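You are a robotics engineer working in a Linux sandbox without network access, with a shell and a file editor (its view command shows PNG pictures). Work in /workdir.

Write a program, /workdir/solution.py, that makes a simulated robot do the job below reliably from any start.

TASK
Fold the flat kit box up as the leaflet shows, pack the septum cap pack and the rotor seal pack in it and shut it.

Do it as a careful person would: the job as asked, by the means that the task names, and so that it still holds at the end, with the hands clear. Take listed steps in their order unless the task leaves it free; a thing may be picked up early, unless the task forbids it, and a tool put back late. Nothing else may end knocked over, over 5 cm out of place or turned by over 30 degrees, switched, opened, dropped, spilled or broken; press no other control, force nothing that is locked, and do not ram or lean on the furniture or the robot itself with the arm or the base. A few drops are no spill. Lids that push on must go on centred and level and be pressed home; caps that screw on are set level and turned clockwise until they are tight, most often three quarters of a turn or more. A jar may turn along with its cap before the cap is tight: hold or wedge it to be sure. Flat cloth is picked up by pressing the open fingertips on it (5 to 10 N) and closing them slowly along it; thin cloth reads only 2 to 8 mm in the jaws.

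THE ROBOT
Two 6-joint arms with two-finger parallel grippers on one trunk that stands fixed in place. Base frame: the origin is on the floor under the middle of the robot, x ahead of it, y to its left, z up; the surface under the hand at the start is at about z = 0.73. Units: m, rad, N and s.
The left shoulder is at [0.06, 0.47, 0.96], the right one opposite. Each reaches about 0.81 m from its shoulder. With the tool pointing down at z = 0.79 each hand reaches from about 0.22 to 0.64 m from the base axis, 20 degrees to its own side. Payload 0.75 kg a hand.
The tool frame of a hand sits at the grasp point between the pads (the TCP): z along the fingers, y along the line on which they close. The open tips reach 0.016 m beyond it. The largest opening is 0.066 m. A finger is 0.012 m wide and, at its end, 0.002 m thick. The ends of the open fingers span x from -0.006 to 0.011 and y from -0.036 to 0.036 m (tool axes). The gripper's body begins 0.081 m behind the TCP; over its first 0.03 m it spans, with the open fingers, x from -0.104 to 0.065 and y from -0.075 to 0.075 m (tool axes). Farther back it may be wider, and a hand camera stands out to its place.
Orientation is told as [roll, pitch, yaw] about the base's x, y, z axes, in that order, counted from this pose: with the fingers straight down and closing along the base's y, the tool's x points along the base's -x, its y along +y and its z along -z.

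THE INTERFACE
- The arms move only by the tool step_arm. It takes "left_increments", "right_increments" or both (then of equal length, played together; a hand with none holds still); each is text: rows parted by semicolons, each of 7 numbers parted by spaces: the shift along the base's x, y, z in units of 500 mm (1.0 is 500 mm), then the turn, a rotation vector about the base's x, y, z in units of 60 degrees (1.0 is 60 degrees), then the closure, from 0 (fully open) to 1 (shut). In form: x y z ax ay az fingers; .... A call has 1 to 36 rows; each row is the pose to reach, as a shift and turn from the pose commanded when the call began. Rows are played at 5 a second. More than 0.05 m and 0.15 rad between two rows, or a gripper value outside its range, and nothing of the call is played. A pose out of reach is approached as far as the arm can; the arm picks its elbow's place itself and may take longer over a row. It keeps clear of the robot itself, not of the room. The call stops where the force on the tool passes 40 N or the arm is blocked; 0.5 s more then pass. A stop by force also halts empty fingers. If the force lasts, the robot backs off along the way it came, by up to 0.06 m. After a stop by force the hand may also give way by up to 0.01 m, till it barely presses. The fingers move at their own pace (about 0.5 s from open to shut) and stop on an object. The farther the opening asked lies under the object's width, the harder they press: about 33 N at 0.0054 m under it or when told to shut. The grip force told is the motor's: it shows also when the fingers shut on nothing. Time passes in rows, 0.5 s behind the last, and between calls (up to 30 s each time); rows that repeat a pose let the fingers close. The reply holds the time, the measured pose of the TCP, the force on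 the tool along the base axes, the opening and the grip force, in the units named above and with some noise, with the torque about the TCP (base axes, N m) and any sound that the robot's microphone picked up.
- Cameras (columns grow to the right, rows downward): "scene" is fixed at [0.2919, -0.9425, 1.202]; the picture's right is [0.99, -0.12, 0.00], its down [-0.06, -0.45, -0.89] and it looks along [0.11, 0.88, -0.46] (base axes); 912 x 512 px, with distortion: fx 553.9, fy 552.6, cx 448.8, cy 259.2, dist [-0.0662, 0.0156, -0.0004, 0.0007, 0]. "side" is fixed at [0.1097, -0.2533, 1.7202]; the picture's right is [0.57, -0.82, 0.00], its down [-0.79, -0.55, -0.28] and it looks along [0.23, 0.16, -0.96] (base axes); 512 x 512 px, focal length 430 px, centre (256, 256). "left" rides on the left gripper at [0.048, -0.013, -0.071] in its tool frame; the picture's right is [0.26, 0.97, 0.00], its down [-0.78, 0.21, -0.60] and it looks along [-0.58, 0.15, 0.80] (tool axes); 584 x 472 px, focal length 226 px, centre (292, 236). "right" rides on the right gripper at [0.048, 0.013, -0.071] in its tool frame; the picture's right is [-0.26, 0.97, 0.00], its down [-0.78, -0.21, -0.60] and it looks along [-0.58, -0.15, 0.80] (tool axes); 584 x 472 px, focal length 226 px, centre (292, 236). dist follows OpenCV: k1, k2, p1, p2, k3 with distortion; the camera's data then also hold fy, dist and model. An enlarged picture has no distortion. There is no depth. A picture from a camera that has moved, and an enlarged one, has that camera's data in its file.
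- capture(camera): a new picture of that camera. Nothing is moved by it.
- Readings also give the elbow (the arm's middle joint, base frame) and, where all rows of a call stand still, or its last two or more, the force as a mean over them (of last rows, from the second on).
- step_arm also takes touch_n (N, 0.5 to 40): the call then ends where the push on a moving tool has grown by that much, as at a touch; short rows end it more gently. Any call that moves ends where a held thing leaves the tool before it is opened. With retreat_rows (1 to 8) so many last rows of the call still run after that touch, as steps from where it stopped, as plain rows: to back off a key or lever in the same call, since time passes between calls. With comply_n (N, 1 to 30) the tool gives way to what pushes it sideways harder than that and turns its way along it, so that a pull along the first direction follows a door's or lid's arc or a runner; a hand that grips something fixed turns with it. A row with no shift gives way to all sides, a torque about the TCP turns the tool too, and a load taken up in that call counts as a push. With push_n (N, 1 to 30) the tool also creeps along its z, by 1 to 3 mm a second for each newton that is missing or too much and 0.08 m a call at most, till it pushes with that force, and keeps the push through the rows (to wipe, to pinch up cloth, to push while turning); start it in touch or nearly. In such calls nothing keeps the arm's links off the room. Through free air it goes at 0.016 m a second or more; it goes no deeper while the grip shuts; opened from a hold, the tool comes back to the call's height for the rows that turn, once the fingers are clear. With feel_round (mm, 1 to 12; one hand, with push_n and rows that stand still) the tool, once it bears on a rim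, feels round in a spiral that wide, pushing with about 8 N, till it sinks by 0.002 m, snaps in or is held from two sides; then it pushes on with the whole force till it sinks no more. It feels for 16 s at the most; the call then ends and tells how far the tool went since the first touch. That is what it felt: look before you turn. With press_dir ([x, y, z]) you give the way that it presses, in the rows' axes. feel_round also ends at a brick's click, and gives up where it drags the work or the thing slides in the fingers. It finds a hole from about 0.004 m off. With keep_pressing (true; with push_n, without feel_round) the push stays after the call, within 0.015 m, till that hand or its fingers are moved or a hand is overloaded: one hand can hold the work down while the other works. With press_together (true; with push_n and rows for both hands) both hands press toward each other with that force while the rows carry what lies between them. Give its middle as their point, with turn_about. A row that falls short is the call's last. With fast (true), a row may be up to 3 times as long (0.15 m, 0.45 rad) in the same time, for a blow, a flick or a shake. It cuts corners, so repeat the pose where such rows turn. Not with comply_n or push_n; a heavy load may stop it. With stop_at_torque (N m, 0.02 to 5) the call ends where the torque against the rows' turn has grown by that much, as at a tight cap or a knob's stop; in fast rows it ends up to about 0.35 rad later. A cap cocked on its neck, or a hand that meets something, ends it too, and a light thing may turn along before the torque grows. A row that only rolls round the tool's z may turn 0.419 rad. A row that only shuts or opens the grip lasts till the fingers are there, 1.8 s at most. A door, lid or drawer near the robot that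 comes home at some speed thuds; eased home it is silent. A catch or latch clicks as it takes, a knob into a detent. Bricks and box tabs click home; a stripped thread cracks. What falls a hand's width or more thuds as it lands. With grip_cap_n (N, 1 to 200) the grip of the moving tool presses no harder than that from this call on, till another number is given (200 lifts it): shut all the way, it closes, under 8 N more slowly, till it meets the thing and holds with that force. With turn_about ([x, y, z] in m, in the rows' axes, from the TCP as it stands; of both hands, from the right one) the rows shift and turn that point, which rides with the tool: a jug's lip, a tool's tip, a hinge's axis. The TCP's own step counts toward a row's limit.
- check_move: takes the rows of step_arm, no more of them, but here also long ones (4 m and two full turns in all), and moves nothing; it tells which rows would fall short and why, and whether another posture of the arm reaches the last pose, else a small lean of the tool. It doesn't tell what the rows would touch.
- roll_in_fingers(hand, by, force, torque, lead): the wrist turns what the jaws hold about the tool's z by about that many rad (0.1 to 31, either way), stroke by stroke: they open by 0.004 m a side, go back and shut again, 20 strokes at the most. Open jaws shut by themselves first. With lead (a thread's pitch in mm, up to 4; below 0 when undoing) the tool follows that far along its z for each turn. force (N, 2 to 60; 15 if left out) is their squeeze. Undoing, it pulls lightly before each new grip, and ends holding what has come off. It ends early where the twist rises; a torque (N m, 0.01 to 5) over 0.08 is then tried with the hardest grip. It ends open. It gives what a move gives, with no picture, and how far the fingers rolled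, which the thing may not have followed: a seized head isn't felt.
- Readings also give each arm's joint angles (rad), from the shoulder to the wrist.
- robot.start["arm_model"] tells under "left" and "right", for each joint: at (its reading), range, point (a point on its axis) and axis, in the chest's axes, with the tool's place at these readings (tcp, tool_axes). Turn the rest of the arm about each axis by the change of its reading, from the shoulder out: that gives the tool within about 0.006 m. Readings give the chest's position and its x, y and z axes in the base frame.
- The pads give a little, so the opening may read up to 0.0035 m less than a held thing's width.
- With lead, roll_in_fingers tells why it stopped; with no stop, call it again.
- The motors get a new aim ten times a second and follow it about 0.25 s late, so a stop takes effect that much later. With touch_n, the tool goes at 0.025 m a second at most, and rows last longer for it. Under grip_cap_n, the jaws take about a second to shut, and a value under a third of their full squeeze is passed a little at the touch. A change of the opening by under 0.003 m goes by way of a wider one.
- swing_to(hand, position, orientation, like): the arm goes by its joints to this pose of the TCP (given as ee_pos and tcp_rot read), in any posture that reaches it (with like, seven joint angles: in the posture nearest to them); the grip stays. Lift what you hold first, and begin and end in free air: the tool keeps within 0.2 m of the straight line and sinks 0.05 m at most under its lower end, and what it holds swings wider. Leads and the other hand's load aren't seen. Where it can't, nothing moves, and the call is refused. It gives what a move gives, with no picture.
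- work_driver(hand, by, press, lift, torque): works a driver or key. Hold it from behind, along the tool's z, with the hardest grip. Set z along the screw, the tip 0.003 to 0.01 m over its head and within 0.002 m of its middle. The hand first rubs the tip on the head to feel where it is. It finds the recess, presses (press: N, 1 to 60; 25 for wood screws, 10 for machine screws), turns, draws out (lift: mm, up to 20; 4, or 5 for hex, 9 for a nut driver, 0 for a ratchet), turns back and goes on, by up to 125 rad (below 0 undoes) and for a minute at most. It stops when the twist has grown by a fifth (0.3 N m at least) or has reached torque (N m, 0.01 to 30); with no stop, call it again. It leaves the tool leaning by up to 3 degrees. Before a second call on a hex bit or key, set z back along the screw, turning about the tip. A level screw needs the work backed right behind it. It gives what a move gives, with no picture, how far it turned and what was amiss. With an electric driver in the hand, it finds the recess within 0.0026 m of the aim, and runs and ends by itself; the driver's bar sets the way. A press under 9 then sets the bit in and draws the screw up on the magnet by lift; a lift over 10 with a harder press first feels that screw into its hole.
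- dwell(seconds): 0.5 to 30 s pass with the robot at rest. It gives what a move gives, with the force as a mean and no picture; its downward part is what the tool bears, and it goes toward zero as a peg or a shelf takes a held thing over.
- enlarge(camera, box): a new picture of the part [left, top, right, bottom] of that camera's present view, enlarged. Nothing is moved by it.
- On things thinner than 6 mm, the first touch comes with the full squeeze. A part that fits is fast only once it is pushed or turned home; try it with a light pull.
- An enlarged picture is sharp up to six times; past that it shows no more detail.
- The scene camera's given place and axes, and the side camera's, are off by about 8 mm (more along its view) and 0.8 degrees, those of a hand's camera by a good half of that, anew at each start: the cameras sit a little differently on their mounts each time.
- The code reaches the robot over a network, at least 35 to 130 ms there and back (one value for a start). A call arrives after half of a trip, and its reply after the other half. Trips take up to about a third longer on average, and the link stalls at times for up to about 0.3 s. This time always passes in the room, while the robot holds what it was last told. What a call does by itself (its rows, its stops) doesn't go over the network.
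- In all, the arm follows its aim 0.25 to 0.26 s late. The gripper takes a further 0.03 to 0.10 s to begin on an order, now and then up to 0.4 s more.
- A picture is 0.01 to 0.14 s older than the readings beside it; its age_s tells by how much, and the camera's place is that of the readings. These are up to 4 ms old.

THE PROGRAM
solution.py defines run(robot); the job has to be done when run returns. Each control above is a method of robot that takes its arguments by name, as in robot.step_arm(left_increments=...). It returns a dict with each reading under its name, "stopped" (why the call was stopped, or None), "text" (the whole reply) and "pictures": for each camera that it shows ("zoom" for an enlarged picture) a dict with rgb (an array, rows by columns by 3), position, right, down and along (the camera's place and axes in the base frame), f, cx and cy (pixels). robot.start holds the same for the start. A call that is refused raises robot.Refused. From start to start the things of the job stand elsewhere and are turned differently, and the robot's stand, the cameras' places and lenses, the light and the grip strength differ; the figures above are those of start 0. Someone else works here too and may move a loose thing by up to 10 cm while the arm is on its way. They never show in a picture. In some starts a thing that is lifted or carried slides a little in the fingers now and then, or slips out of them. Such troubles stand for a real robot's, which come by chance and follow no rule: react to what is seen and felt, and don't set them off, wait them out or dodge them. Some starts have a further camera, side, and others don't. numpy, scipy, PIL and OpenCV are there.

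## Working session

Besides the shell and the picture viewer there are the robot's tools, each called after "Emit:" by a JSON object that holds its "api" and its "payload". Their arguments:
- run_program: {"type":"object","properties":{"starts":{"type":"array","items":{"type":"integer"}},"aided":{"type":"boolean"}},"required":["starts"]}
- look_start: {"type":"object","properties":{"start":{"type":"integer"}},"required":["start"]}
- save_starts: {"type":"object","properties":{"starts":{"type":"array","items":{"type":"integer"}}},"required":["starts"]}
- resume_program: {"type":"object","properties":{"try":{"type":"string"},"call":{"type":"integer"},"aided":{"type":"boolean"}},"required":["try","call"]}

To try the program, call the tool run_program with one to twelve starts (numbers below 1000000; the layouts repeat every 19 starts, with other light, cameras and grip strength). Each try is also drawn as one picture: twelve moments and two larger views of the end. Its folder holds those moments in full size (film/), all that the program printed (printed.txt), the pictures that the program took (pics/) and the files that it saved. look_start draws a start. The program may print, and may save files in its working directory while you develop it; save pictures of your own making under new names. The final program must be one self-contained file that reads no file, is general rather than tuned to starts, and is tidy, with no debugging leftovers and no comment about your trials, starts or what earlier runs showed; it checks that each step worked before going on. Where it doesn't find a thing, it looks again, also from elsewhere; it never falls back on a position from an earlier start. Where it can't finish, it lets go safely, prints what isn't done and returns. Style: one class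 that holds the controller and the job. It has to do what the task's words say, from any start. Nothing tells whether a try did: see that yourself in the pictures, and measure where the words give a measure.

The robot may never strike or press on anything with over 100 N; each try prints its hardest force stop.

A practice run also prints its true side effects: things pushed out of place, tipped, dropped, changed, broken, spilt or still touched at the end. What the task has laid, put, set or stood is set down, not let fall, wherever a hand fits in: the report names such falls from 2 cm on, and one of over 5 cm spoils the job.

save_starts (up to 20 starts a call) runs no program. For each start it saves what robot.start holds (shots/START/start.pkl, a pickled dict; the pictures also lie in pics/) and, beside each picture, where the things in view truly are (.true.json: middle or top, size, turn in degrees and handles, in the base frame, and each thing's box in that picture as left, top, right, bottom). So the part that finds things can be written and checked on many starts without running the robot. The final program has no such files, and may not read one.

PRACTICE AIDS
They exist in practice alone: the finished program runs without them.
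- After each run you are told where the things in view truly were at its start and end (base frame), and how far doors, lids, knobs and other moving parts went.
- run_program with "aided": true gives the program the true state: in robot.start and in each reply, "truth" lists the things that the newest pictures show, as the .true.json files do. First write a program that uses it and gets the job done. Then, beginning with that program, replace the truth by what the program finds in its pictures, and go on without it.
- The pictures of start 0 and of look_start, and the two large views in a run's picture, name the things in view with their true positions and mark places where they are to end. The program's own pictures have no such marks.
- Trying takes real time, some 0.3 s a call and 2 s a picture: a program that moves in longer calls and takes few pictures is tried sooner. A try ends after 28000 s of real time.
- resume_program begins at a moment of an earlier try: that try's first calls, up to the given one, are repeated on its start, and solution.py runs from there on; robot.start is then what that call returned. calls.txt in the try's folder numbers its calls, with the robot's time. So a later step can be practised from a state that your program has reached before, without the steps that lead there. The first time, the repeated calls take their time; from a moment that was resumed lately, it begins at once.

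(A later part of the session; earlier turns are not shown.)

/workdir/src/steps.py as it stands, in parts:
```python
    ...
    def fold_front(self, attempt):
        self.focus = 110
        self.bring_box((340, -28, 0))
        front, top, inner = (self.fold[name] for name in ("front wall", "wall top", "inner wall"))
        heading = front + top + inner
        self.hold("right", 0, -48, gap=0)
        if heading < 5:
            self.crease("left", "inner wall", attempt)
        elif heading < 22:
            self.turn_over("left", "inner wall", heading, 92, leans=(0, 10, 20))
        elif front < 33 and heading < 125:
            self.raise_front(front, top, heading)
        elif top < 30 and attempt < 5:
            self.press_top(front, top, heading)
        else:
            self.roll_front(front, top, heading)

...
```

Emit:
{"api": "run_program", "payload": {"starts": [4,7,11,15], "aided": true}}

```text
start 4: the program ran to its end; ended at 787 s after 512 calls; force stops 13, the hardest at 40 N; side effects: none; picture: runs/058_start4/film.png
truly, at the start (base frame, m): flat kit box middle [0.373, -0.091, 0.731], turned -164.0 degrees; septum cap pack middle [0.349, 0.176, 0.742], turned -64.0 degrees; flat kit box inside top [0.374, -0.093, 0.733], turned -164.0 degrees; rotor seal pack middle [0.469, 0.15, 0.741], turned 113.0 degrees; flat kit box right side middle [0.272, -0.121, 0.731], turned to -0.0 degrees (shut 90.0, open 0.0); flat kit box front wall middle [0.346, 0.001, 0.731], turned to -0.0 degrees (shut 90.0, open 0.0); flat kit box back wall middle [0.4, -0.183, 0.731], turned to -0.0 degrees (shut 90.0, open 0.0); flat kit box right front ear middle [0.245, -0.027, 0.731], turned to -0.0 degrees (shut 90.0, open 0.0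); flat kit box right back ear middle [0.298, -0.212, 0.731], turned to 0.0 degrees (shut 90.0, open 0.0); flat kit box wall top middle [0.339, 0.027, 0.731], turned to -0.0 degrees (shut 90.0, open 0.0); flat kit box left side middle [0.475, -0.062, 0.731], turned to -0.0 degrees (shut 90.0, open 0.0); flat kit box inner wall middle [0.331, 0.053, 0.731], turned to 0.0 degrees (shut 90.0, open 0.0); flat kit box left front ear middle [0.447, 0.032, 0.731], turned to -0.0 degrees (shut 90.0, open 0.0); flat kit box left back ear middle [0.501, -0.153, 0.731], turned to 0.0 degrees (shut 90.0, open 0.0); flat kit box lid middle [0.425, -0.27, 0.731], turned to 0.0 degrees (shut 90.0, open 0.0); flat kit box right lid wing middle [0.335, -0.3, 0.731], turned to 0.0 degrees (shut 90.0, open 0.0)
truly, at the end (base frame, m): flat kit box middle [0.342, -0.029, 0.732], turned 180.0 degrees; septum cap pack middle [0.58, 0.179, 0.742], turned 0.0 degrees; flat kit box inside top [0.342, -0.03, 0.733], turned 180.0 degrees; rotor seal pack middle [0.473, 0.179, 0.741], turned -35.0 degrees; flat kit box lid flap middle [0.341, -0.301, 0.732], turned to 0.1 degrees (shut 90.0, open 0.0); flat kit box lid middle [0.341, -0.215, 0.732], turned to 0.0 degrees (shut 90.0, open 0.0); flat kit box right lid wing middle [0.246, -0.218, 0.732], turned to 0.4 degrees (shut 90.0, open 0.0); flat kit box left lid wing middle [0.436, -0.218, 0.732], turned to 0.3 degrees (shut 90.0, open 0.0); flat kit box back wall middle [0.342, -0.125, 0.732], turned to -0.0 degrees (shut 90.0, open 0.0); flat kit box inner wall middle [0.343, 0.121, 0.733], turned to 0.0 degrees (shut 90.0, open 0.0); flat kit box right back ear middle [0.287, -0.097, 0.756], turned to 88.6 degrees (shut 90.0, open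 0.0); flat kit box left back ear middle [0.396, -0.097, 0.756], turned to 90.6 degrees (shut 90.0, open 0.0); flat kit box wall top middle [0.343, 0.094, 0.732], turned to 0.8 degrees (shut 90.0, open 0.0); flat kit box front wall middle [0.343, 0.067, 0.732], turned to 0.5 degrees (shut 90.0, open 0.0); flat kit box right front ear middle [0.288, 0.05, 0.756], turned to 68.6 degrees (shut 90.0, open 0.0); flat kit box left front ear middle [0.395, 0.039, 0.756], turned to 91.2 degrees (shut 90.0, open 0.0)
truly, parts that move: flat kit box right side turns from 90 (shut) to 0 (open) degrees: -0 at the start, -0 to 161.6 on the way, 89.8 at the end; flat kit box front wall turns from 90 (shut) to 0 (open) degrees: -0 at the start, -0.1 to 0.6 on the way, 0.5 at the end; flat kit box back wall turns from 90 (shut) to 0 (open) degrees: -0 at the start, -0.8 to 0.5 on the way, -0 at the end; flat kit box right front ear turns from 90 (shut) to 0 (open) degrees: -0 at the start, -78.8 to 113.7 on the way, 68.6 at the end; flat kit box right back ear turns from 90 (shut) to 0 (open) degrees: 0 at the start, -78.8 to 166.2 on the way, 88.6 at the end; flat kit box wall top turns from 90 (shut) to 0 (open) degrees: -0 at the start, -0.2 to 1.2 on the way, 0.8 at the end; flat kit box left side turns from 90 (shut) to 0 (open) degrees: -0 at the start, -0 to 161.2 on the way, 89.8 at the end; flat kit box inner wall turns from 90 (shut) to 0 (open) degrees: 0 at the start, 0 to 0.3 on the way, 0 at the end

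start 7: the program ran to its end; ended at 893 s after 548 calls; force stops 11, the hardest at 40 N; side effects: none; picture: runs/058_start7/film.png
truly, at the start (base frame, m): flat kit box middle [0.314, -0.146, 0.731], turned 153.0 degrees; septum cap pack middle [0.339, 0.104, 0.742], turned 122.0 degrees; flat kit box inside top [0.313, -0.147, 0.733], turned 153.0 degrees; rotor seal pack middle [0.528, 0.025, 0.741], turned 5.0 degrees; flat kit box left back ear middle [0.365, -0.278, 0.731], turned to 0.0 degrees (shut 90.0, open 0.0); flat kit box left side middle [0.408, -0.194, 0.731], turned to -0.0 degrees (shut 90.0, open 0.0); flat kit box inner wall middle [0.382, -0.012, 0.731], turned to -0.0 degrees (shut 90.0, open 0.0); flat kit box right front ear middle [0.264, -0.011, 0.731], turned to -0.0 degrees (shut 90.0, open 0.0); flat kit box wall top middle [0.37, -0.036, 0.731], turned to -0.0 degrees (shut 90.0, open 0.0); flat kit box back wall middle [0.271, -0.231, 0.731], turned to -0.0 degrees (shut 90.0, open 0.0); flat kit box front wall middle [0.357, -0.06, 0.731], turned to -0.0 degrees (shut 90.0, open 0.0); flat kit box left lid wing middle [0.313, -0.358, 0.731], turned to 0.0 degrees (shut 90.0, open 0.0); flat kit box left front ear middle [0.452, -0.107, 0.731], turned to -0.0 degrees (shut 90.0, open 0.0); flat kit box lid middle [0.23, -0.312, 0.731], turned to -0.0 degrees (shut 90.0, open 0.0); flat kit box right side middle [0.22, -0.098, 0.731], turned to -0.0 degrees (shut 90.0, open 0.0); flat kit box right back ear middle [0.177, -0.183, 0.731], turned to 0.0 degrees (shut 90.0, open 0.0)
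truly, at the end (base frame, m): flat kit box middle [0.345, -0.038, 0.731], turned 179.0 degrees; septum cap pack middle [0.473, 0.176, 0.742], turned 90.0 degrees; flat kit box inside top [0.345, -0.039, 0.733], turned 179.0 degrees; rotor seal pack middle [0.576, 0.178, 0.741], turned 0.0 degrees; flat kit box lid flap middle [0.34, -0.31, 0.732], turned to 0.4 degrees (shut 90.0, open 0.0); flat kit box lid middle [0.341, -0.224, 0.732], turned to -0.2 degrees (shut 90.0, open 0.0); flat kit box right lid wing middle [0.246, -0.225, 0.732], turned to 1.4 degrees (shut 90.0, open 0.0); flat kit box left lid wing middle [0.436, -0.229, 0.732], turned to 0.4 degrees (shut 90.0, open 0.0); flat kit box back wall middle [0.343, -0.133, 0.732], turned to 0.1 degrees (shut 90.0, open 0.0); flat kit box right back ear middle [0.288, -0.104, 0.756], turned to 91.6 degrees (shut 90.0, open 0.0); flat kit box left back ear middle [0.397, -0.107, 0.755], turned to 90.4 degrees (shut 90.0, open 0.0); flat kit box wall top middle [0.346, 0.063, 0.773], turned to 41.9 degrees (shut 90.0, open 0.0); flat kit box inner wall middle [0.346, 0.04, 0.782], turned to 71.3 degrees (shut 90.0, open 0.0); flat kit box front wall middle [0.346, 0.049, 0.751], turned to 52.0 degrees (shut 90.0, open 0.0); flat kit box right front ear middle [0.293, 0.032, 0.756], turned to 88.5 degrees (shut 90.0, open 0.0); flat kit box right side middle [0.263, -0.036, 0.756], turned to 88.8 degrees (shut 90.0, open 0.0)
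truly, parts that move: flat kit box left back ear turns from 90 (shut) to 0 (open) degrees: 0 at the start, -77.4 to 171.3 on the way, 90.4 at the end; flat kit box left side turns from 90 (shut) to 0 (open) degrees: -0 at the start, -0 to 161.2 on the way, 90.9 at the end; flat kit box inner wall turns from 90 (shut) to 0 (open) degrees: -0 at the start, -0 to 121 on the way, 71.3 at the end; flat kit box right front ear turns from 90 (shut) to 0 (open) degrees: -0 at the start, -40.7 to 172 on the way, 88.5 at the end; flat kit box wall top turns from 90 (shut) to 0 (open) degrees: -0 at the start, -0.1 to 75.7 on the way, 41.9 at the end; flat kit box back wall turns from 90 (shut) to 0 (open) degrees: -0 at the start, -0.9 to 3.1 on the way, 0.1 at the end; flat kit box front wall turns from 90 (shut) to 0 (open) degrees: -0 at the start, -0.2 to 91.2 on the way, 52 at the end; flat kit box left lid wing turns from 90 (shut) to 0 (open) degrees: 0 at the start, 0 to 0.4 on the way, 0.4 at the end

start 11: the program ran to its end; ended at 640 s after 365 calls; force stops 4, the hardest at 48 N; side effects: none; picture: runs/058_start11/film.png
truly, at the start (base frame, m): flat kit box middle [0.357, 0.07, 0.731], turned 164.0 degrees; septum cap pack middle [0.233, 0.299, 0.742], turned -103.0 degrees; flat kit box inside top [0.356, 0.068, 0.733], turned 164.0 degrees; rotor seal pack middle [0.373, 0.338, 0.741], turned 168.0 degrees; flat kit box back wall middle [0.33, -0.022, 0.731], turned to -0.0 degrees (shut 90.0, open 0.0); flat kit box right back ear middle [0.229, 0.007, 0.731], turned to 0.0 degrees (shut 90.0, open 0.0); flat kit box right side middle [0.255, 0.099, 0.731], turned to -0.0 degrees (shut 90.0, open 0.0); flat kit box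 lid middle [0.305, -0.109, 0.731], turned to -0.0 degrees (shut 90.0, open 0.0); flat kit box right lid wing middle [0.213, -0.086, 0.731], turned to 0.0 degrees (shut 90.0, open 0.0); flat kit box left back ear middle [0.432, -0.051, 0.731], turned to 0.0 degrees (shut 90.0, open 0.0); flat kit box left side middle [0.458, 0.041, 0.731], turned to -0.0 degrees (shut 90.0, open 0.0); flat kit box left lid wing middle [0.396, -0.138, 0.731], turned to 0.0 degrees (shut 90.0, open 0.0); flat kit box front wall middle [0.383, 0.162, 0.731], turned to -0.0 degrees (shut 90.0, open 0.0); flat kit box right front ear middle [0.282, 0.193, 0.731], turned to -0.0 degrees (shut 90.0, open 0.0); flat kit box inner wall middle [0.398, 0.214, 0.731], turned to 0.0 degrees (shut 90.0, open 0.0); flat kit box lid flap middle [0.282, -0.192, 0.731], turned to 0.0 degrees (shut 90.0, open 0.0)
truly, at the end (base frame, m): flat kit box middle [0.355, -0.024, 0.732], turned 179.0 degrees; septum cap pack middle [0.233, 0.299, 0.742], turned -103.0 degrees; flat kit box inside top [0.355, -0.026, 0.733], turned 179.0 degrees; rotor seal pack middle [0.373, 0.338, 0.741], turned 168.0 degrees; flat kit box lid flap middle [0.352, -0.296, 0.732], turned to 0.4 degrees (shut 90.0, open 0.0); flat kit box lid middle [0.353, -0.21, 0.732], turned to -0.0 degrees (shut 90.0, open 0.0); flat kit box right lid wing middle [0.258, -0.212, 0.732], turned to 0.4 degrees (shut 90.0, open 0.0); flat kit box left lid wing middle [0.448, -0.214, 0.732], turned to 0.2 degrees (shut 90.0, open 0.0); flat kit box back wall middle [0.354, -0.12, 0.732], turned to -0.0 degrees (shut 90.0, open 0.0); flat kit box wall top middle [0.356, 0.078, 0.773], turned to 31.6 degrees (shut 90.0, open 0.0); flat kit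 box right back ear middle [0.299, -0.091, 0.756], turned to 90.6 degrees (shut 90.0, open 0.0); flat kit box left back ear middle [0.409, -0.093, 0.756], turned to 89.9 degrees (shut 90.0, open 0.0); flat kit box inner wall middle [0.355, 0.056, 0.785], turned to 73.8 degrees (shut 90.0, open 0.0); flat kit box front wall middle [0.355, 0.063, 0.751], turned to 52.2 degrees (shut 90.0, open 0.0); flat kit box right front ear middle [0.303, 0.045, 0.756], turned to 89.0 degrees (shut 90.0, open 0.0); flat kit box left front ear middle [0.408, 0.044, 0.756], turned to 89.1 degrees (shut 90.0, open 0.0)
truly, parts that move: flat kit box back wall turns from 90 (shut) to 0 (open) degrees: -0 at the start, -0.9 to 2.1 on the way, -0 at the end; flat kit box right back ear turns from 90 (shut) to 0 (open) degrees: 0 at the start, -78.8 to 171.2 on the way, 90.6 at the end; flat kit box right side turns from 90 (shut) to 0 (open) degrees: -0 at the start, -0 to 162.2 on the way, 89.6 at the end; flat kit box lid turns from 90 (shut) to 0 (open) degrees: -0 at the start, -0.2 to 1.5 on the way, -0 at the end; flat kit box right lid wing turns from 90 (shut) to 0 (open) degrees: 0 at the start, 0 to 0.4 on the way, 0.4 at the end; flat kit box left back ear turns from 90 (shut) to 0 (open) degrees: 0 at the start, -74.4 to 170.4 on the way, 89.9 at the end; flat kit box left side turns from 90 (shut) to 0 (open) degrees: -0 at the start, -0 to 158.8 on the way, 89.3 at the end; flat kit box left lid wing turns from 90 (shut) to 0 (open) degrees: 0 at the start, 0 to 0.3 on the way, 0.2 at the end

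start 15: the program ran to its end; ended at 750 s after 441 calls; force stops 6, the hardest at 40 N; side effects: none; picture: runs/058_start15/film.png
truly, at the start (base frame, m): flat kit box middle [0.457, -0.07, 0.731], turned -169.0 degrees; septum cap pack middle [0.431, 0.152, 0.742], turned 116.0 degrees; flat kit box inside top [0.457, -0.072, 0.733], turned -169.0 degrees; rotor seal pack middle [0.559, 0.223, 0.741], turned -54.0 degrees; flat kit box right side middle [0.353, -0.09, 0.731], turned to -0.0 degrees (shut 90.0, open 0.0); flat kit box right front ear middle [0.334, 0.006, 0.731], turned to -0.0 degrees (shut 90.0, open 0.0); flat kit box right back ear middle [0.371, -0.183, 0.731], turned to 0.0 degrees (shut 90.0, open 0.0); flat kit box front wall middle [0.438, 0.024, 0.731], turned to -0.0 degrees (shut 90.0, open 0.0); flat kit box back wall middle [0.475, -0.164, 0.731], turned to 0.0 degrees (shut 90.0, open 0.0); flat kit box wall top middle [0.433, 0.051, 0.731], turned to -0.0 degrees (shut 90.0, open 0.0); flat kit box inner wall middle [0.428, 0.078, 0.731], turned to -0.0 degrees (shut 90.0, open 0.0); flat kit box right lid wing middle [0.399, -0.274, 0.731], turned to 0.0 degrees (shut 90.0, open 0.0); flat kit box left side middle [0.56, -0.05, 0.731], turned to -0.0 degrees (shut 90.0, open 0.0); flat kit box lid middle [0.492, -0.253, 0.731], turned to 0.0 degrees (shut 90.0, open 0.0); flat kit box left front ear middle [0.542, 0.046, 0.732], turned to -0.0 degrees (shut 90.0, open 0.0); flat kit box left back ear middle [0.578, -0.143, 0.731], turned to 0.0 degrees (shut 90.0, open 0.0)
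truly, at the end (base frame, m): flat kit box middle [0.344, -0.036, 0.732], turned 177.0 degrees; septum cap pack middle [0.469, 0.178, 0.742], turned 89.0 degrees; flat kit box inside top [0.344, -0.038, 0.733], turned 177.0 degrees; rotor seal pack middle [0.559, 0.223, 0.741], turned -54.0 degrees; flat kit box lid flap middle [0.33, -0.308, 0.732], turned to 0.4 degrees (shut 90.0, open 0.0); flat kit box lid middle [0.335, -0.222, 0.732], turned to -0.0 degrees (shut 90.0, open 0.0); flat kit box left lid wing middle [0.43, -0.23, 0.732], turned to 0.2 degrees (shut 90.0, open 0.0); flat kit box right lid wing middle [0.24, -0.22, 0.732], turned to 0.2 degrees (shut 90.0, open 0.0); flat kit box back wall middle [0.339, -0.132, 0.732], turned to 0.0 degrees (shut 90.0, open 0.0); flat kit box left back ear middle [0.395, -0.106, 0.755], turned to 92.2 degrees (shut 90.0, open 0.0); flat kit box right back ear middle [0.287, -0.101, 0.755], turned to 91.8 degrees (shut 90.0, open 0.0); flat kit box wall top middle [0.349, 0.065, 0.773], turned to 39.5 degrees (shut 90.0, open 0.0); flat kit box inner wall middle [0.348, 0.042, 0.783], turned to 71.4 degrees (shut 90.0, open 0.0); flat kit box front wall middle [0.348, 0.05, 0.751], turned to 52.3 degrees (shut 90.0, open 0.0); flat kit box right front ear middle [0.296, 0.035, 0.755], turned to 89.4 degrees (shut 90.0, open 0.0); flat kit box left side middle [0.425, -0.04, 0.756], turned to 90.7 degrees (shut 90.0, open 0.0)
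truly, parts that move: flat kit box right side turns from 90 (shut) to 0 (open) degrees: -0 at the start, -0 to 157.1 on the way, 91.3 at the end; flat kit box right front ear turns from 90 (shut) to 0 (open) degrees: -0 at the start, -69.6 to 164.6 on the way, 89.4 at the end; flat kit box right back ear turns from 90 (shut) to 0 (open) degrees: 0 at the start, -69.6 to 166.7 on the way, 91.8 at the end; flat kit box front wall turns from 90 (shut) to 0 (open) degrees: -0 at the start, -0.2 to 90.9 on the way, 52.3 at the end; flat kit box back wall turns from 90 (shut) to 0 (open) degrees: 0 at the start, -0.9 to 2.7 on the way, 0 at the end; flat kit box wall top turns from 90 (shut) to 0 (open) degrees: -0 at the start, -0.5 to 70.6 on the way, 39.5 at the end; flat kit box inner wall turns from 90 (shut) to 0 (open) degrees: -0 at the start, -0 to 121.2 on the way, 71.4 at the end; flat kit box right lid wing turns from 90 (shut) to 0 (open) degrees: 0 at the start, 0 to 0.3 on the way, 0.2 at the end
```

```bash
cd /workdir; for s in 7 11 15; do echo "== $s"; grep -E "roll_front|press_top|follow|FAIL.*front|TEXT|front:" runs/058_start$s/trace.txt | awk '/press_top/{on=1} on' | head -26| cut -c1-150 | sed 's/fold_front.//; s/dR\[[^]]*\]//g; s/roll_front/rf/'; done
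```

```text
== 7
475 press_top/travel l at[45 131 59] e[0 -2 3]  F5 w0.2/0.0 g24 box[0 0 -1] 
476 press_top l at[45 54 54] e[6 -2 7]  F14 w0.2/0.0 g24 box[0 0 -1] front=91 top=16 in=63 ffe=101 nfe=97
477 press_top l at[45 51 49] e[6 -2 5]  F24 w0.2/0.0 g24 box[0 0 -1] top=47 in=54 ffe=107 nfe=100
478 press_top l at[45 100 100] e[1 -2 -2]  F8 w0.2/0.0 g24 box[0 0 -1] front=50 top=21 in=37 ffe=90 nfe=93
# 483 t=772 front: front=50 top=21 in=37 [337. -29.   0.]
484 press_top/travel l at[45 115 72] e[0 1 1]  F5 w0.0/0.0 g23 box[0 0 -1] 
485 press_top l at[45 54 54] e[0 -3 4]  F13 w0.0/0.0 g23 box[0 0 -1] front=90 top=33 in=54
486 press_top l at[45 51 49] e[1 -3 3]  F34 w0.0/0.0 g24 box[0 0 -1] top=56 in=45 ffe=104 nfe=97
487 press_top l at[45 100 100] e[1 -1 -1]  F7 w0.0/0.0 g24 box[0 0 -1] front=51 top=26 in=37 ffe=90 nfe=93
# 492 t=789 front: top=26 [337. -29.   0.]
493 rf/travel l at[48 132 48] e[3 -2 -1]  F10 w62.1/62.0 g0 box[0 0 -1] 
494 rf/follow l at[48 67 22] e[-1 -4 6]  F11 w22.6/22.1 g2 box[0 0 -1] front=88 top=63 in=87 ns=87 nfe=89
#    TEXT 495 stopped in row 5 (left hand): the held thing left the tool; the commanded pose is now the measured one
495 rf/follow l at[47 66 27] e[0 0 0]  F13 w11.9/11.9 g4 box[0 0 -1] front=90 in=111
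496 rf l at[48 68 12] e[1 -2 14]  F19 w8.2/0.0 g28 box[1 -1 -1] in=116
497 rf l at[48 68 12] e[1 -5 15]  F17 w13.7/11.0 g5 box[1 -2 -1] top=56 in=113
498 rf l at[48 67 12] e[1 -3 14]  F17 w8.1/0.0 g24 box[1 -3 0] top=58 in=121
499 rf l at[48 70 12] e[0 -4 13]  F21 w8.2/0.0 g25 box[1 -3 0] 
500 rf l at[48 68 20] e[3 1 11]  F3 w13.7/10.0 g2 box[2 3 2] tilt2 top=52 in=116 back=2
502 rf/hold r at[-62 67 55] e[2 1 -1]  F17 w13.5/14.0 g0 box[4 -2 1] tilt1 top=70 in=108 back=-1
503 rf l at[48 68 20] e[4 -2 14]  F8 w8.2/4.0 g23 box[4 -2 0] in=110
504 rf l at[48 68 20] e[4 -2 15]  F7 w11.9/10.0 g10 box[4 -1 0] top=76 in=95
505 rf l at[48 71 20] e[5 -5 15]  F20 w11.8/10.0 g11 box[5 0 0] 
506 rf l at[48 71 20] e[4 -4 15]  F15 w10.9/4.0 g30 box[5 0 -1] in=96
507 rf l at[48 65 20] e[5 1 15]  F23 w11.4/10.0 g8 box[5 -1 -1] 
508 rf l at[48 65 20] e[5 1 15]  F15 w10.2/4.0 g30 box[5 -1 -1] top=73 in=100
== 11
292 press_top/travel l at[45 131 59] e[2 1 -3]  F5 w0.0/0.0 g16 box[0 0 -1] 
293 press_top l at[45 54 54] e[5 -3 8]  F12 w0.0/0.0 g15 box[0 0 -1] front=91 top=15 in=62 nfe=93
294 press_top l at[45 51 49] e[4 -4 4]  F23 w0.0/0.0 g16 box[0 0 -1] top=42 in=57 ffe=99 nfe=99
295 press_top l at[45 100 100] e[-2 -2 0]  F7 w0.0/0.0 g15 box[0 0 -1] front=49 top=18 in=38 ffe=93 nfe=90
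# 300 t=513 front: front=49 top=18 in=38 nfe=90 [345. -31.   0.]
301 press_top/travel l at[45 116 72] e[-3 -1 1]  F6 w0.0/0.0 g17 box[0 0 -1] 
302 press_top l at[45 54 54] e[5 -2 5]  F11 w0.0/0.0 g16 box[0 0 -1] front=89 top=29 in=58
303 press_top l at[45 51 49] e[5 -3 2]  F23 w0.0/0.0 g16 box[0 0 -1] front=91 top=54 in=54 nfe=92
304 press_top l at[45 100 100] e[2 -1 -1]  F7 w0.0/0.0 g16 box[0 0 -1] front=51 top=25 in=38 nfe=90
# 309 t=529 front: top=25 [345. -31.   0.]
310 rf/travel l at[48 133 48] e[3 -1 0]  F10 w61.9/62.0 g0 box[0 0 -1] 
#    TEXT 311 stopped in row 20 (left hand): the held thing left the tool; the commanded pose is now the measured one
311 rf/follow l at[50 63 30] e[0 0 0]  F15 w25.8/25.8 g2 box[0 0 -1] front=86 top=56 in=87 ffe=90
#    TEXT 312 stopped in row 5 (left hand): the held thing left the tool; the commanded pose is now the measured one
312 rf/follow l at[52 66 28] e[0 0 0]  F14 w12.7/12.7 g2 box[2 -1 -1] front=90 in=116
313 rf l at[48 68 12] e[5 -3 15]  F17 w8.3/0.0 g21 box[2 -2 -1] in=122
314 rf l at[48 68 12] e[3 -4 15]  F8 w11.8/11.0 g4 box[2 -2 -1] top=49
315 rf l at[48 67 12] e[3 -2 15]  F18 w8.8/0.0 g20 box[3 -3 0] top=53
316 rf l at[48 70 12] e[3 -5 14]  F21 w8.4/0.0 g19 box[2 -3 0] top=57
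317 rf l at[48 68 20] e[1 -2 10]  F9 w11.5/10.0 g7 box[1 -1 1] tilt2 top=48
319 rf/hold r at[-62 67 55] e[-1 2 1]  F18 w13.7/14.0 g0 box[5 -5 4] tilt3 top=52
320 rf l at[48 68 20] e[2 -3 12]  F10 w8.8/4.0 g14 box[5 -5 4] tilt3 top=56
321 rf l at[48 68 20] e[2 -4 14]  F10 w9.6/10.0 g6 box[3 -6 0] 
322 rf l at[48 71 20] e[2 -6 14]  F24 w9.6/10.0 g6 box[4 -6 0] 
323 rf l at[48 71 20] e[1 -5 15]  F13 w8.9/4.0 g10 box[4 -5 0] 
324 rf l at[48 65 20] e[3 -1 15]  F23 w9.5/10.0 g6 box[4 -6 -1] in=120
== 15
355 press_top/travel l at[45 131 58] e[1 0 1]  F4 w0.3/0.0 g17 box[0 0 -1] 
356 press_top l at[45 54 54] e[8 0 7]  F14 w0.3/0.0 g18 box[0 0 -1] front=91 top=16 in=61 ffe=98 nfe=98
357 press_top l at[45 51 49] e[9 -1 4]  F23 w0.3/0.0 g18 box[0 0 -1] top=51 in=54
358 press_top l at[45 100 100] e[-1 -1 0]  F8 w0.3/0.0 g17 box[0 0 -1] front=50 top=23 in=38 ffe=93 nfe=92
# 363 t=616 front: front=50 top=23 in=38 [346. -26.   0.]
364 press_top/travel l at[45 114 73] e[0 -1 0]  F4 w0.0/0.0 g17 box[0 0 -1] 
365 press_top l at[45 54 54] e[2 -1 3]  F12 w0.0/0.0 g17 box[0 0 -1] front=86 top=38 in=56
366 press_top l at[45 51 49] e[2 -4 3]  F25 w0.0/0.0 g17 box[0 0 -1] front=91 top=57 in=51
367 press_top l at[45 100 100] e[-1 1 -1]  F8 w0.0/0.0 g17 box[0 0 -1] front=50 top=26 in=38
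# 372 t=633 front: top=26 [346. -26.   0.]
373 rf/travel l at[48 133 48] e[2 0 0]  F8 w62.0/62.0 g0 box[0 0 -1] 
374 rf/follow l at[48 67 22] e[-1 -3 5]  F13 w22.5/22.1 g1 box[0 0 -1] front=88 top=68 in=83 ffe=89 nfe=90
#    TEXT 375 stopped in row 5 (left hand): the held thing left the tool; the commanded pose is now the measured one
375 rf/follow l at[48 65 24] e[0 0 0]  F15 w24.0/24.0 g0 box[1 0 -1] top=61 in=97
376 rf l at[48 68 12] e[1 -1 11]  F8 w8.3/0.0 g12 box[2 0 -1] front=90 top=64 in=116
377 rf l at[48 68 12] e[2 0 10]  F10 w9.5/11.0 g4 box[2 0 -1] top=61 in=117
378 rf l at[48 66 12] e[2 1 10]  F18 w8.1/0.0 g20 box[2 0 0] 
379 rf l at[48 70 12] e[1 -1 10]  F20 w8.1/0.0 g22 box[2 1 0] 
380 rf l at[48 68 20] e[4 3 10]  F7 w9.7/10.0 g5 box[4 5 2] tilt2 top=57 in=120 back=2
382 rf/hold r at[-62 67 55] e[2 3 -1]  F18 w13.4/14.0 g0 box[8 -4 4] tilt3 top=58 back=-1
383 rf l at[48 68 20] e[3 -1 14]  F3 w8.4/4.0 g16 box[8 -4 4] tilt3 in=120
384 rf l at[48 68 20] e[3 -3 15]  F18 w10.3/10.0 g3 box[8 -5 0] in=117
385 rf l at[48 71 20] e[4 -4 16]  F19 w10.3/10.0 g2 box[9 -4 0] 
386 rf l at[48 71 20] e[3 -3 15]  F13 w8.5/4.0 g22 box[9 -4 0] in=120
387 rf l at[48 65 20] e[3 3 14]  F23 w11.1/10.0 g6 box[10 -4 -1] in=115
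388 rf l at[48 65 20] e[3 2 14]  F13 w8.9/4.0 g16 box[9 -5 0] top=60 in=119
```

```bash
cd /workdir; for s in 4 7; do echo "== $s"; grep -v "^ *$" runs/058_start$s/log.txt | cut -c1-110 | head -60 | tail -n +3; done
```

```text
== 4
41 t=76 survey:  [373. -91.  16.]
51 t=93 move the septum cap pack:  [373. -91.  16.]
62 t=118 move the rotor seal pack:  [373. -91.  16.]
79 t=140 far side up:  [370. -61.   5.]
90 t=156 far side up: fs=6 [364. -67.   4.]
103 t=180 far side up: fs=23 [363. -69.   3.]
   FAIL row 1 (right hand):  40 N (t fold_side/turn_over/insist
120 t=206 far side up: fs=91 ffe=-38 fbe=-38 [333. -76.   2.]
131 t=219 near side up: fs=90 [407. -67.  -5.]
142 t=234 near side up: ns=18 [413. -64.  -7.]
154 t=247 near side up:  [401. -66.  -5.]
   FAIL row 27 (right hand):  40 N ( fold_side/turn_over
171 t=276 near side up: ns=85 nfe=-12 nbe=-12 [423. -71.  -4.]
183 t=289 near side up:  [402. -67.  -5.]
   FAIL row 1 (right hand):  40 N (t fold_side/turn_over/insist
202 t=318 near side up: ns=94 nfe=-41 nbe=-41 [424. -70.  -4.]
215 t=333 far back ear in:  [341. -24.   0.]
229 t=364 far back ear in: fs=88 fbe=91 [343. -27.   0.]
   FAIL row 11 (right hand):  40 N ( fold_ear/flatten_ear
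249 t=406 near back ear in: ns=91 nbe=61 [346. -22.   0.]
   FAIL row 11 (right hand):  40 N ( fold_ear/flatten_ear
266 t=431 near back ear in:  [351. -16.   0.]
279 t=447 near back ear in: fs=90 [340. -28.   0.]
   FAIL row 12 (right hand):  40 N ( fold_ear/flatten_ear
296 t=472 near back ear in:  [342. -18.  -1.]
308 t=486 near back ear in:  [340. -27.   0.]
   TEXT 312 stopped in row 16 (right hand): the held thing left the tool; the commanded pose is now the measur
318 t=502 near back ear in: ns=88 nbe=89 [344. -28.   1.]
332 t=533 far front ear in: ffe=92 [344. -27.   1.]
   FAIL row 11 (left hand):  40 N (t fold_ear/flatten_ear
352 t=575 near front ear in: nfe=61 [351. -32.   0.]
364 t=588 near front ear in:  [340. -26.  -0.]
   FAIL row 11 (left hand):  40 N (t fold_ear/flatten_ear
381 t=612 near front ear in:  [344. -28.  -1.]
   FAIL row 11 (left hand):  40 N (t fold_ear/flatten_ear
398 t=637 near front ear in:  [352. -33.  -2.]
410 t=650 near front ear in:  [340. -27.  -0.]
   FAIL row 11 (left hand):  40 N (t fold_ear/flatten_ear
427 t=675 near front ear in: ns=90 [347. -35.  -1.]
   FAIL row 11 (left hand):  40 N (t fold_ear/flatten_ear
444 t=700 near front ear in: ns=88 nfe=69 [353. -37.  -3.]
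457 t=714 near front ear in:  [345. -26.  -1.]
   FAIL row 10 (left hand):  40 N (t fold_ear/flatten_ear
474 t=738 near front ear in:  [352. -30.  -1.]
487 t=752 near front ear in:  [340. -27.   0.]
   FAIL row 10 (left hand):  40 N (t fold_ear/flatten_ear
504 t=777 near front ear in:  [342. -29.  -0.]
NOT DONE fold the near front ear in
== 7
41 t=77 survey:  [ 314. -146.  -27.]
51 t=92 move the septum cap pack:  [ 314. -146.  -27.]
60 t=104 move the rotor seal pack:  [ 314. -146.  -27.]
70 t=121 move the rotor seal pack:  [ 314. -146.  -27.]
82 t=138 far side up:  [356. -76.  -1.]
93 t=154 far side up: fs=8 [348. -79.  -2.]
   FAIL row 1 (right hand):  40 N (t fold_side/turn_over/insist
113 t=187 far side up: fs=92 ffe=-38 fbe=-38 [317. -83.  -3.]
124 t=200 near side up: fs=90 [403. -68.  -5.]
135 t=215 near side up: ns=19 [409. -63.  -6.]
148 t=230 near side up:  [401. -72.  -5.]
   FAIL row 27 (right hand):  40 N ( fold_side/turn_over
165 t=258 near side up: ns=84 nfe=-10 nbe=-10 [421. -75.  -3.]
177 t=271 near side up:  [401. -69.  -5.]
   FAIL row 16 (right hand):  40 N ( fold_side/turn_over
194 t=297 near side up: ns=88 nfe=-18 nbe=-18 [422. -73.  -5.]
207 t=312 far back ear in:  [338. -26.   0.]
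221 t=343 far back ear in: fs=92 fbe=92 [339. -28.   1.]
   FAIL row 11 (right hand):  40 N ( fold_ear/flatten_ear
241 t=385 near back ear in: nbe=61 [343. -20.   0.]
   FAIL row 11 (right hand):  40 N ( fold_ear/flatten_ear
258 t=410 near back ear in:  [348. -14.  -0.]
271 t=424 near back ear in: fs=90 [338. -29.   0.]
281 t=440 near back ear in: ns=85 nbe=93 [339. -30.   0.]
295 t=474 far front ear in: fs=92 ffe=90 [346. -28.  -1.]
   FAIL row 11 (left hand):  40 N (t fold_ear/flatten_ear
315 t=515 near front ear in: ns=87 nfe=61 [351. -33.  -2.]
327 t=528 near front ear in: fs=90 [338. -27.   0.]
   FAIL row 11 (left hand):  40 N (t fold_ear/flatten_ear
344 t=553 near front ear in:  [344. -32.  -1.]
   FAIL row 10 (left hand):  40 N (t fold_ear/flatten_ear
361 t=578 near front ear in:  [347. -33.  -1.]
   FAIL row 12 (left hand):  40 N (t fold_ear/flatten_ear
378 t=604 near front ear in: ns=84 nfe=73 [355. -36.  -3.]
390 t=617 near front ear in:  [339. -25.   0.]
   FAIL row 10 (left hand):  40 N (t fold_ear/flatten_ear
407 t=642 near front ear in: ns=88 [343. -25.  -1.]
417 t=658 near front ear in: ns=84 nfe=93 [347. -24.  -2.]
   FAIL row 11 (left hand):  40 N (t fold_front/crease
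436 t=690 front: in=12 fs=92 [347. -27.  -2.]
449 t=715 front: top=3 in=32 [349. -25.  -2.]
459 t=736 front: front=44 in=29 [350. -25.  -2.]
472 t=751 front: fs=90 [337. -29.   0.]
483 t=772 front: front=50 top=21 in=37 [337. -29.   0.]
492 t=789 front: top=26 [337. -29.   0.]
   TEXT 495 stopped in row 5 (left hand): the held thing left the tool; the commanded pose is now the measured
515 t=832 front: front=52 top=42 in=71 ns=88 nfe=88 [342. -38.  -0.]
   TEXT 520 stopped in row 5 (left hand): the held thing left the tool; the commanded pose is now the measured
540 t=882 front:  [344. -38.  -1.]
NOT DONE roll the front wall over and lock it
```

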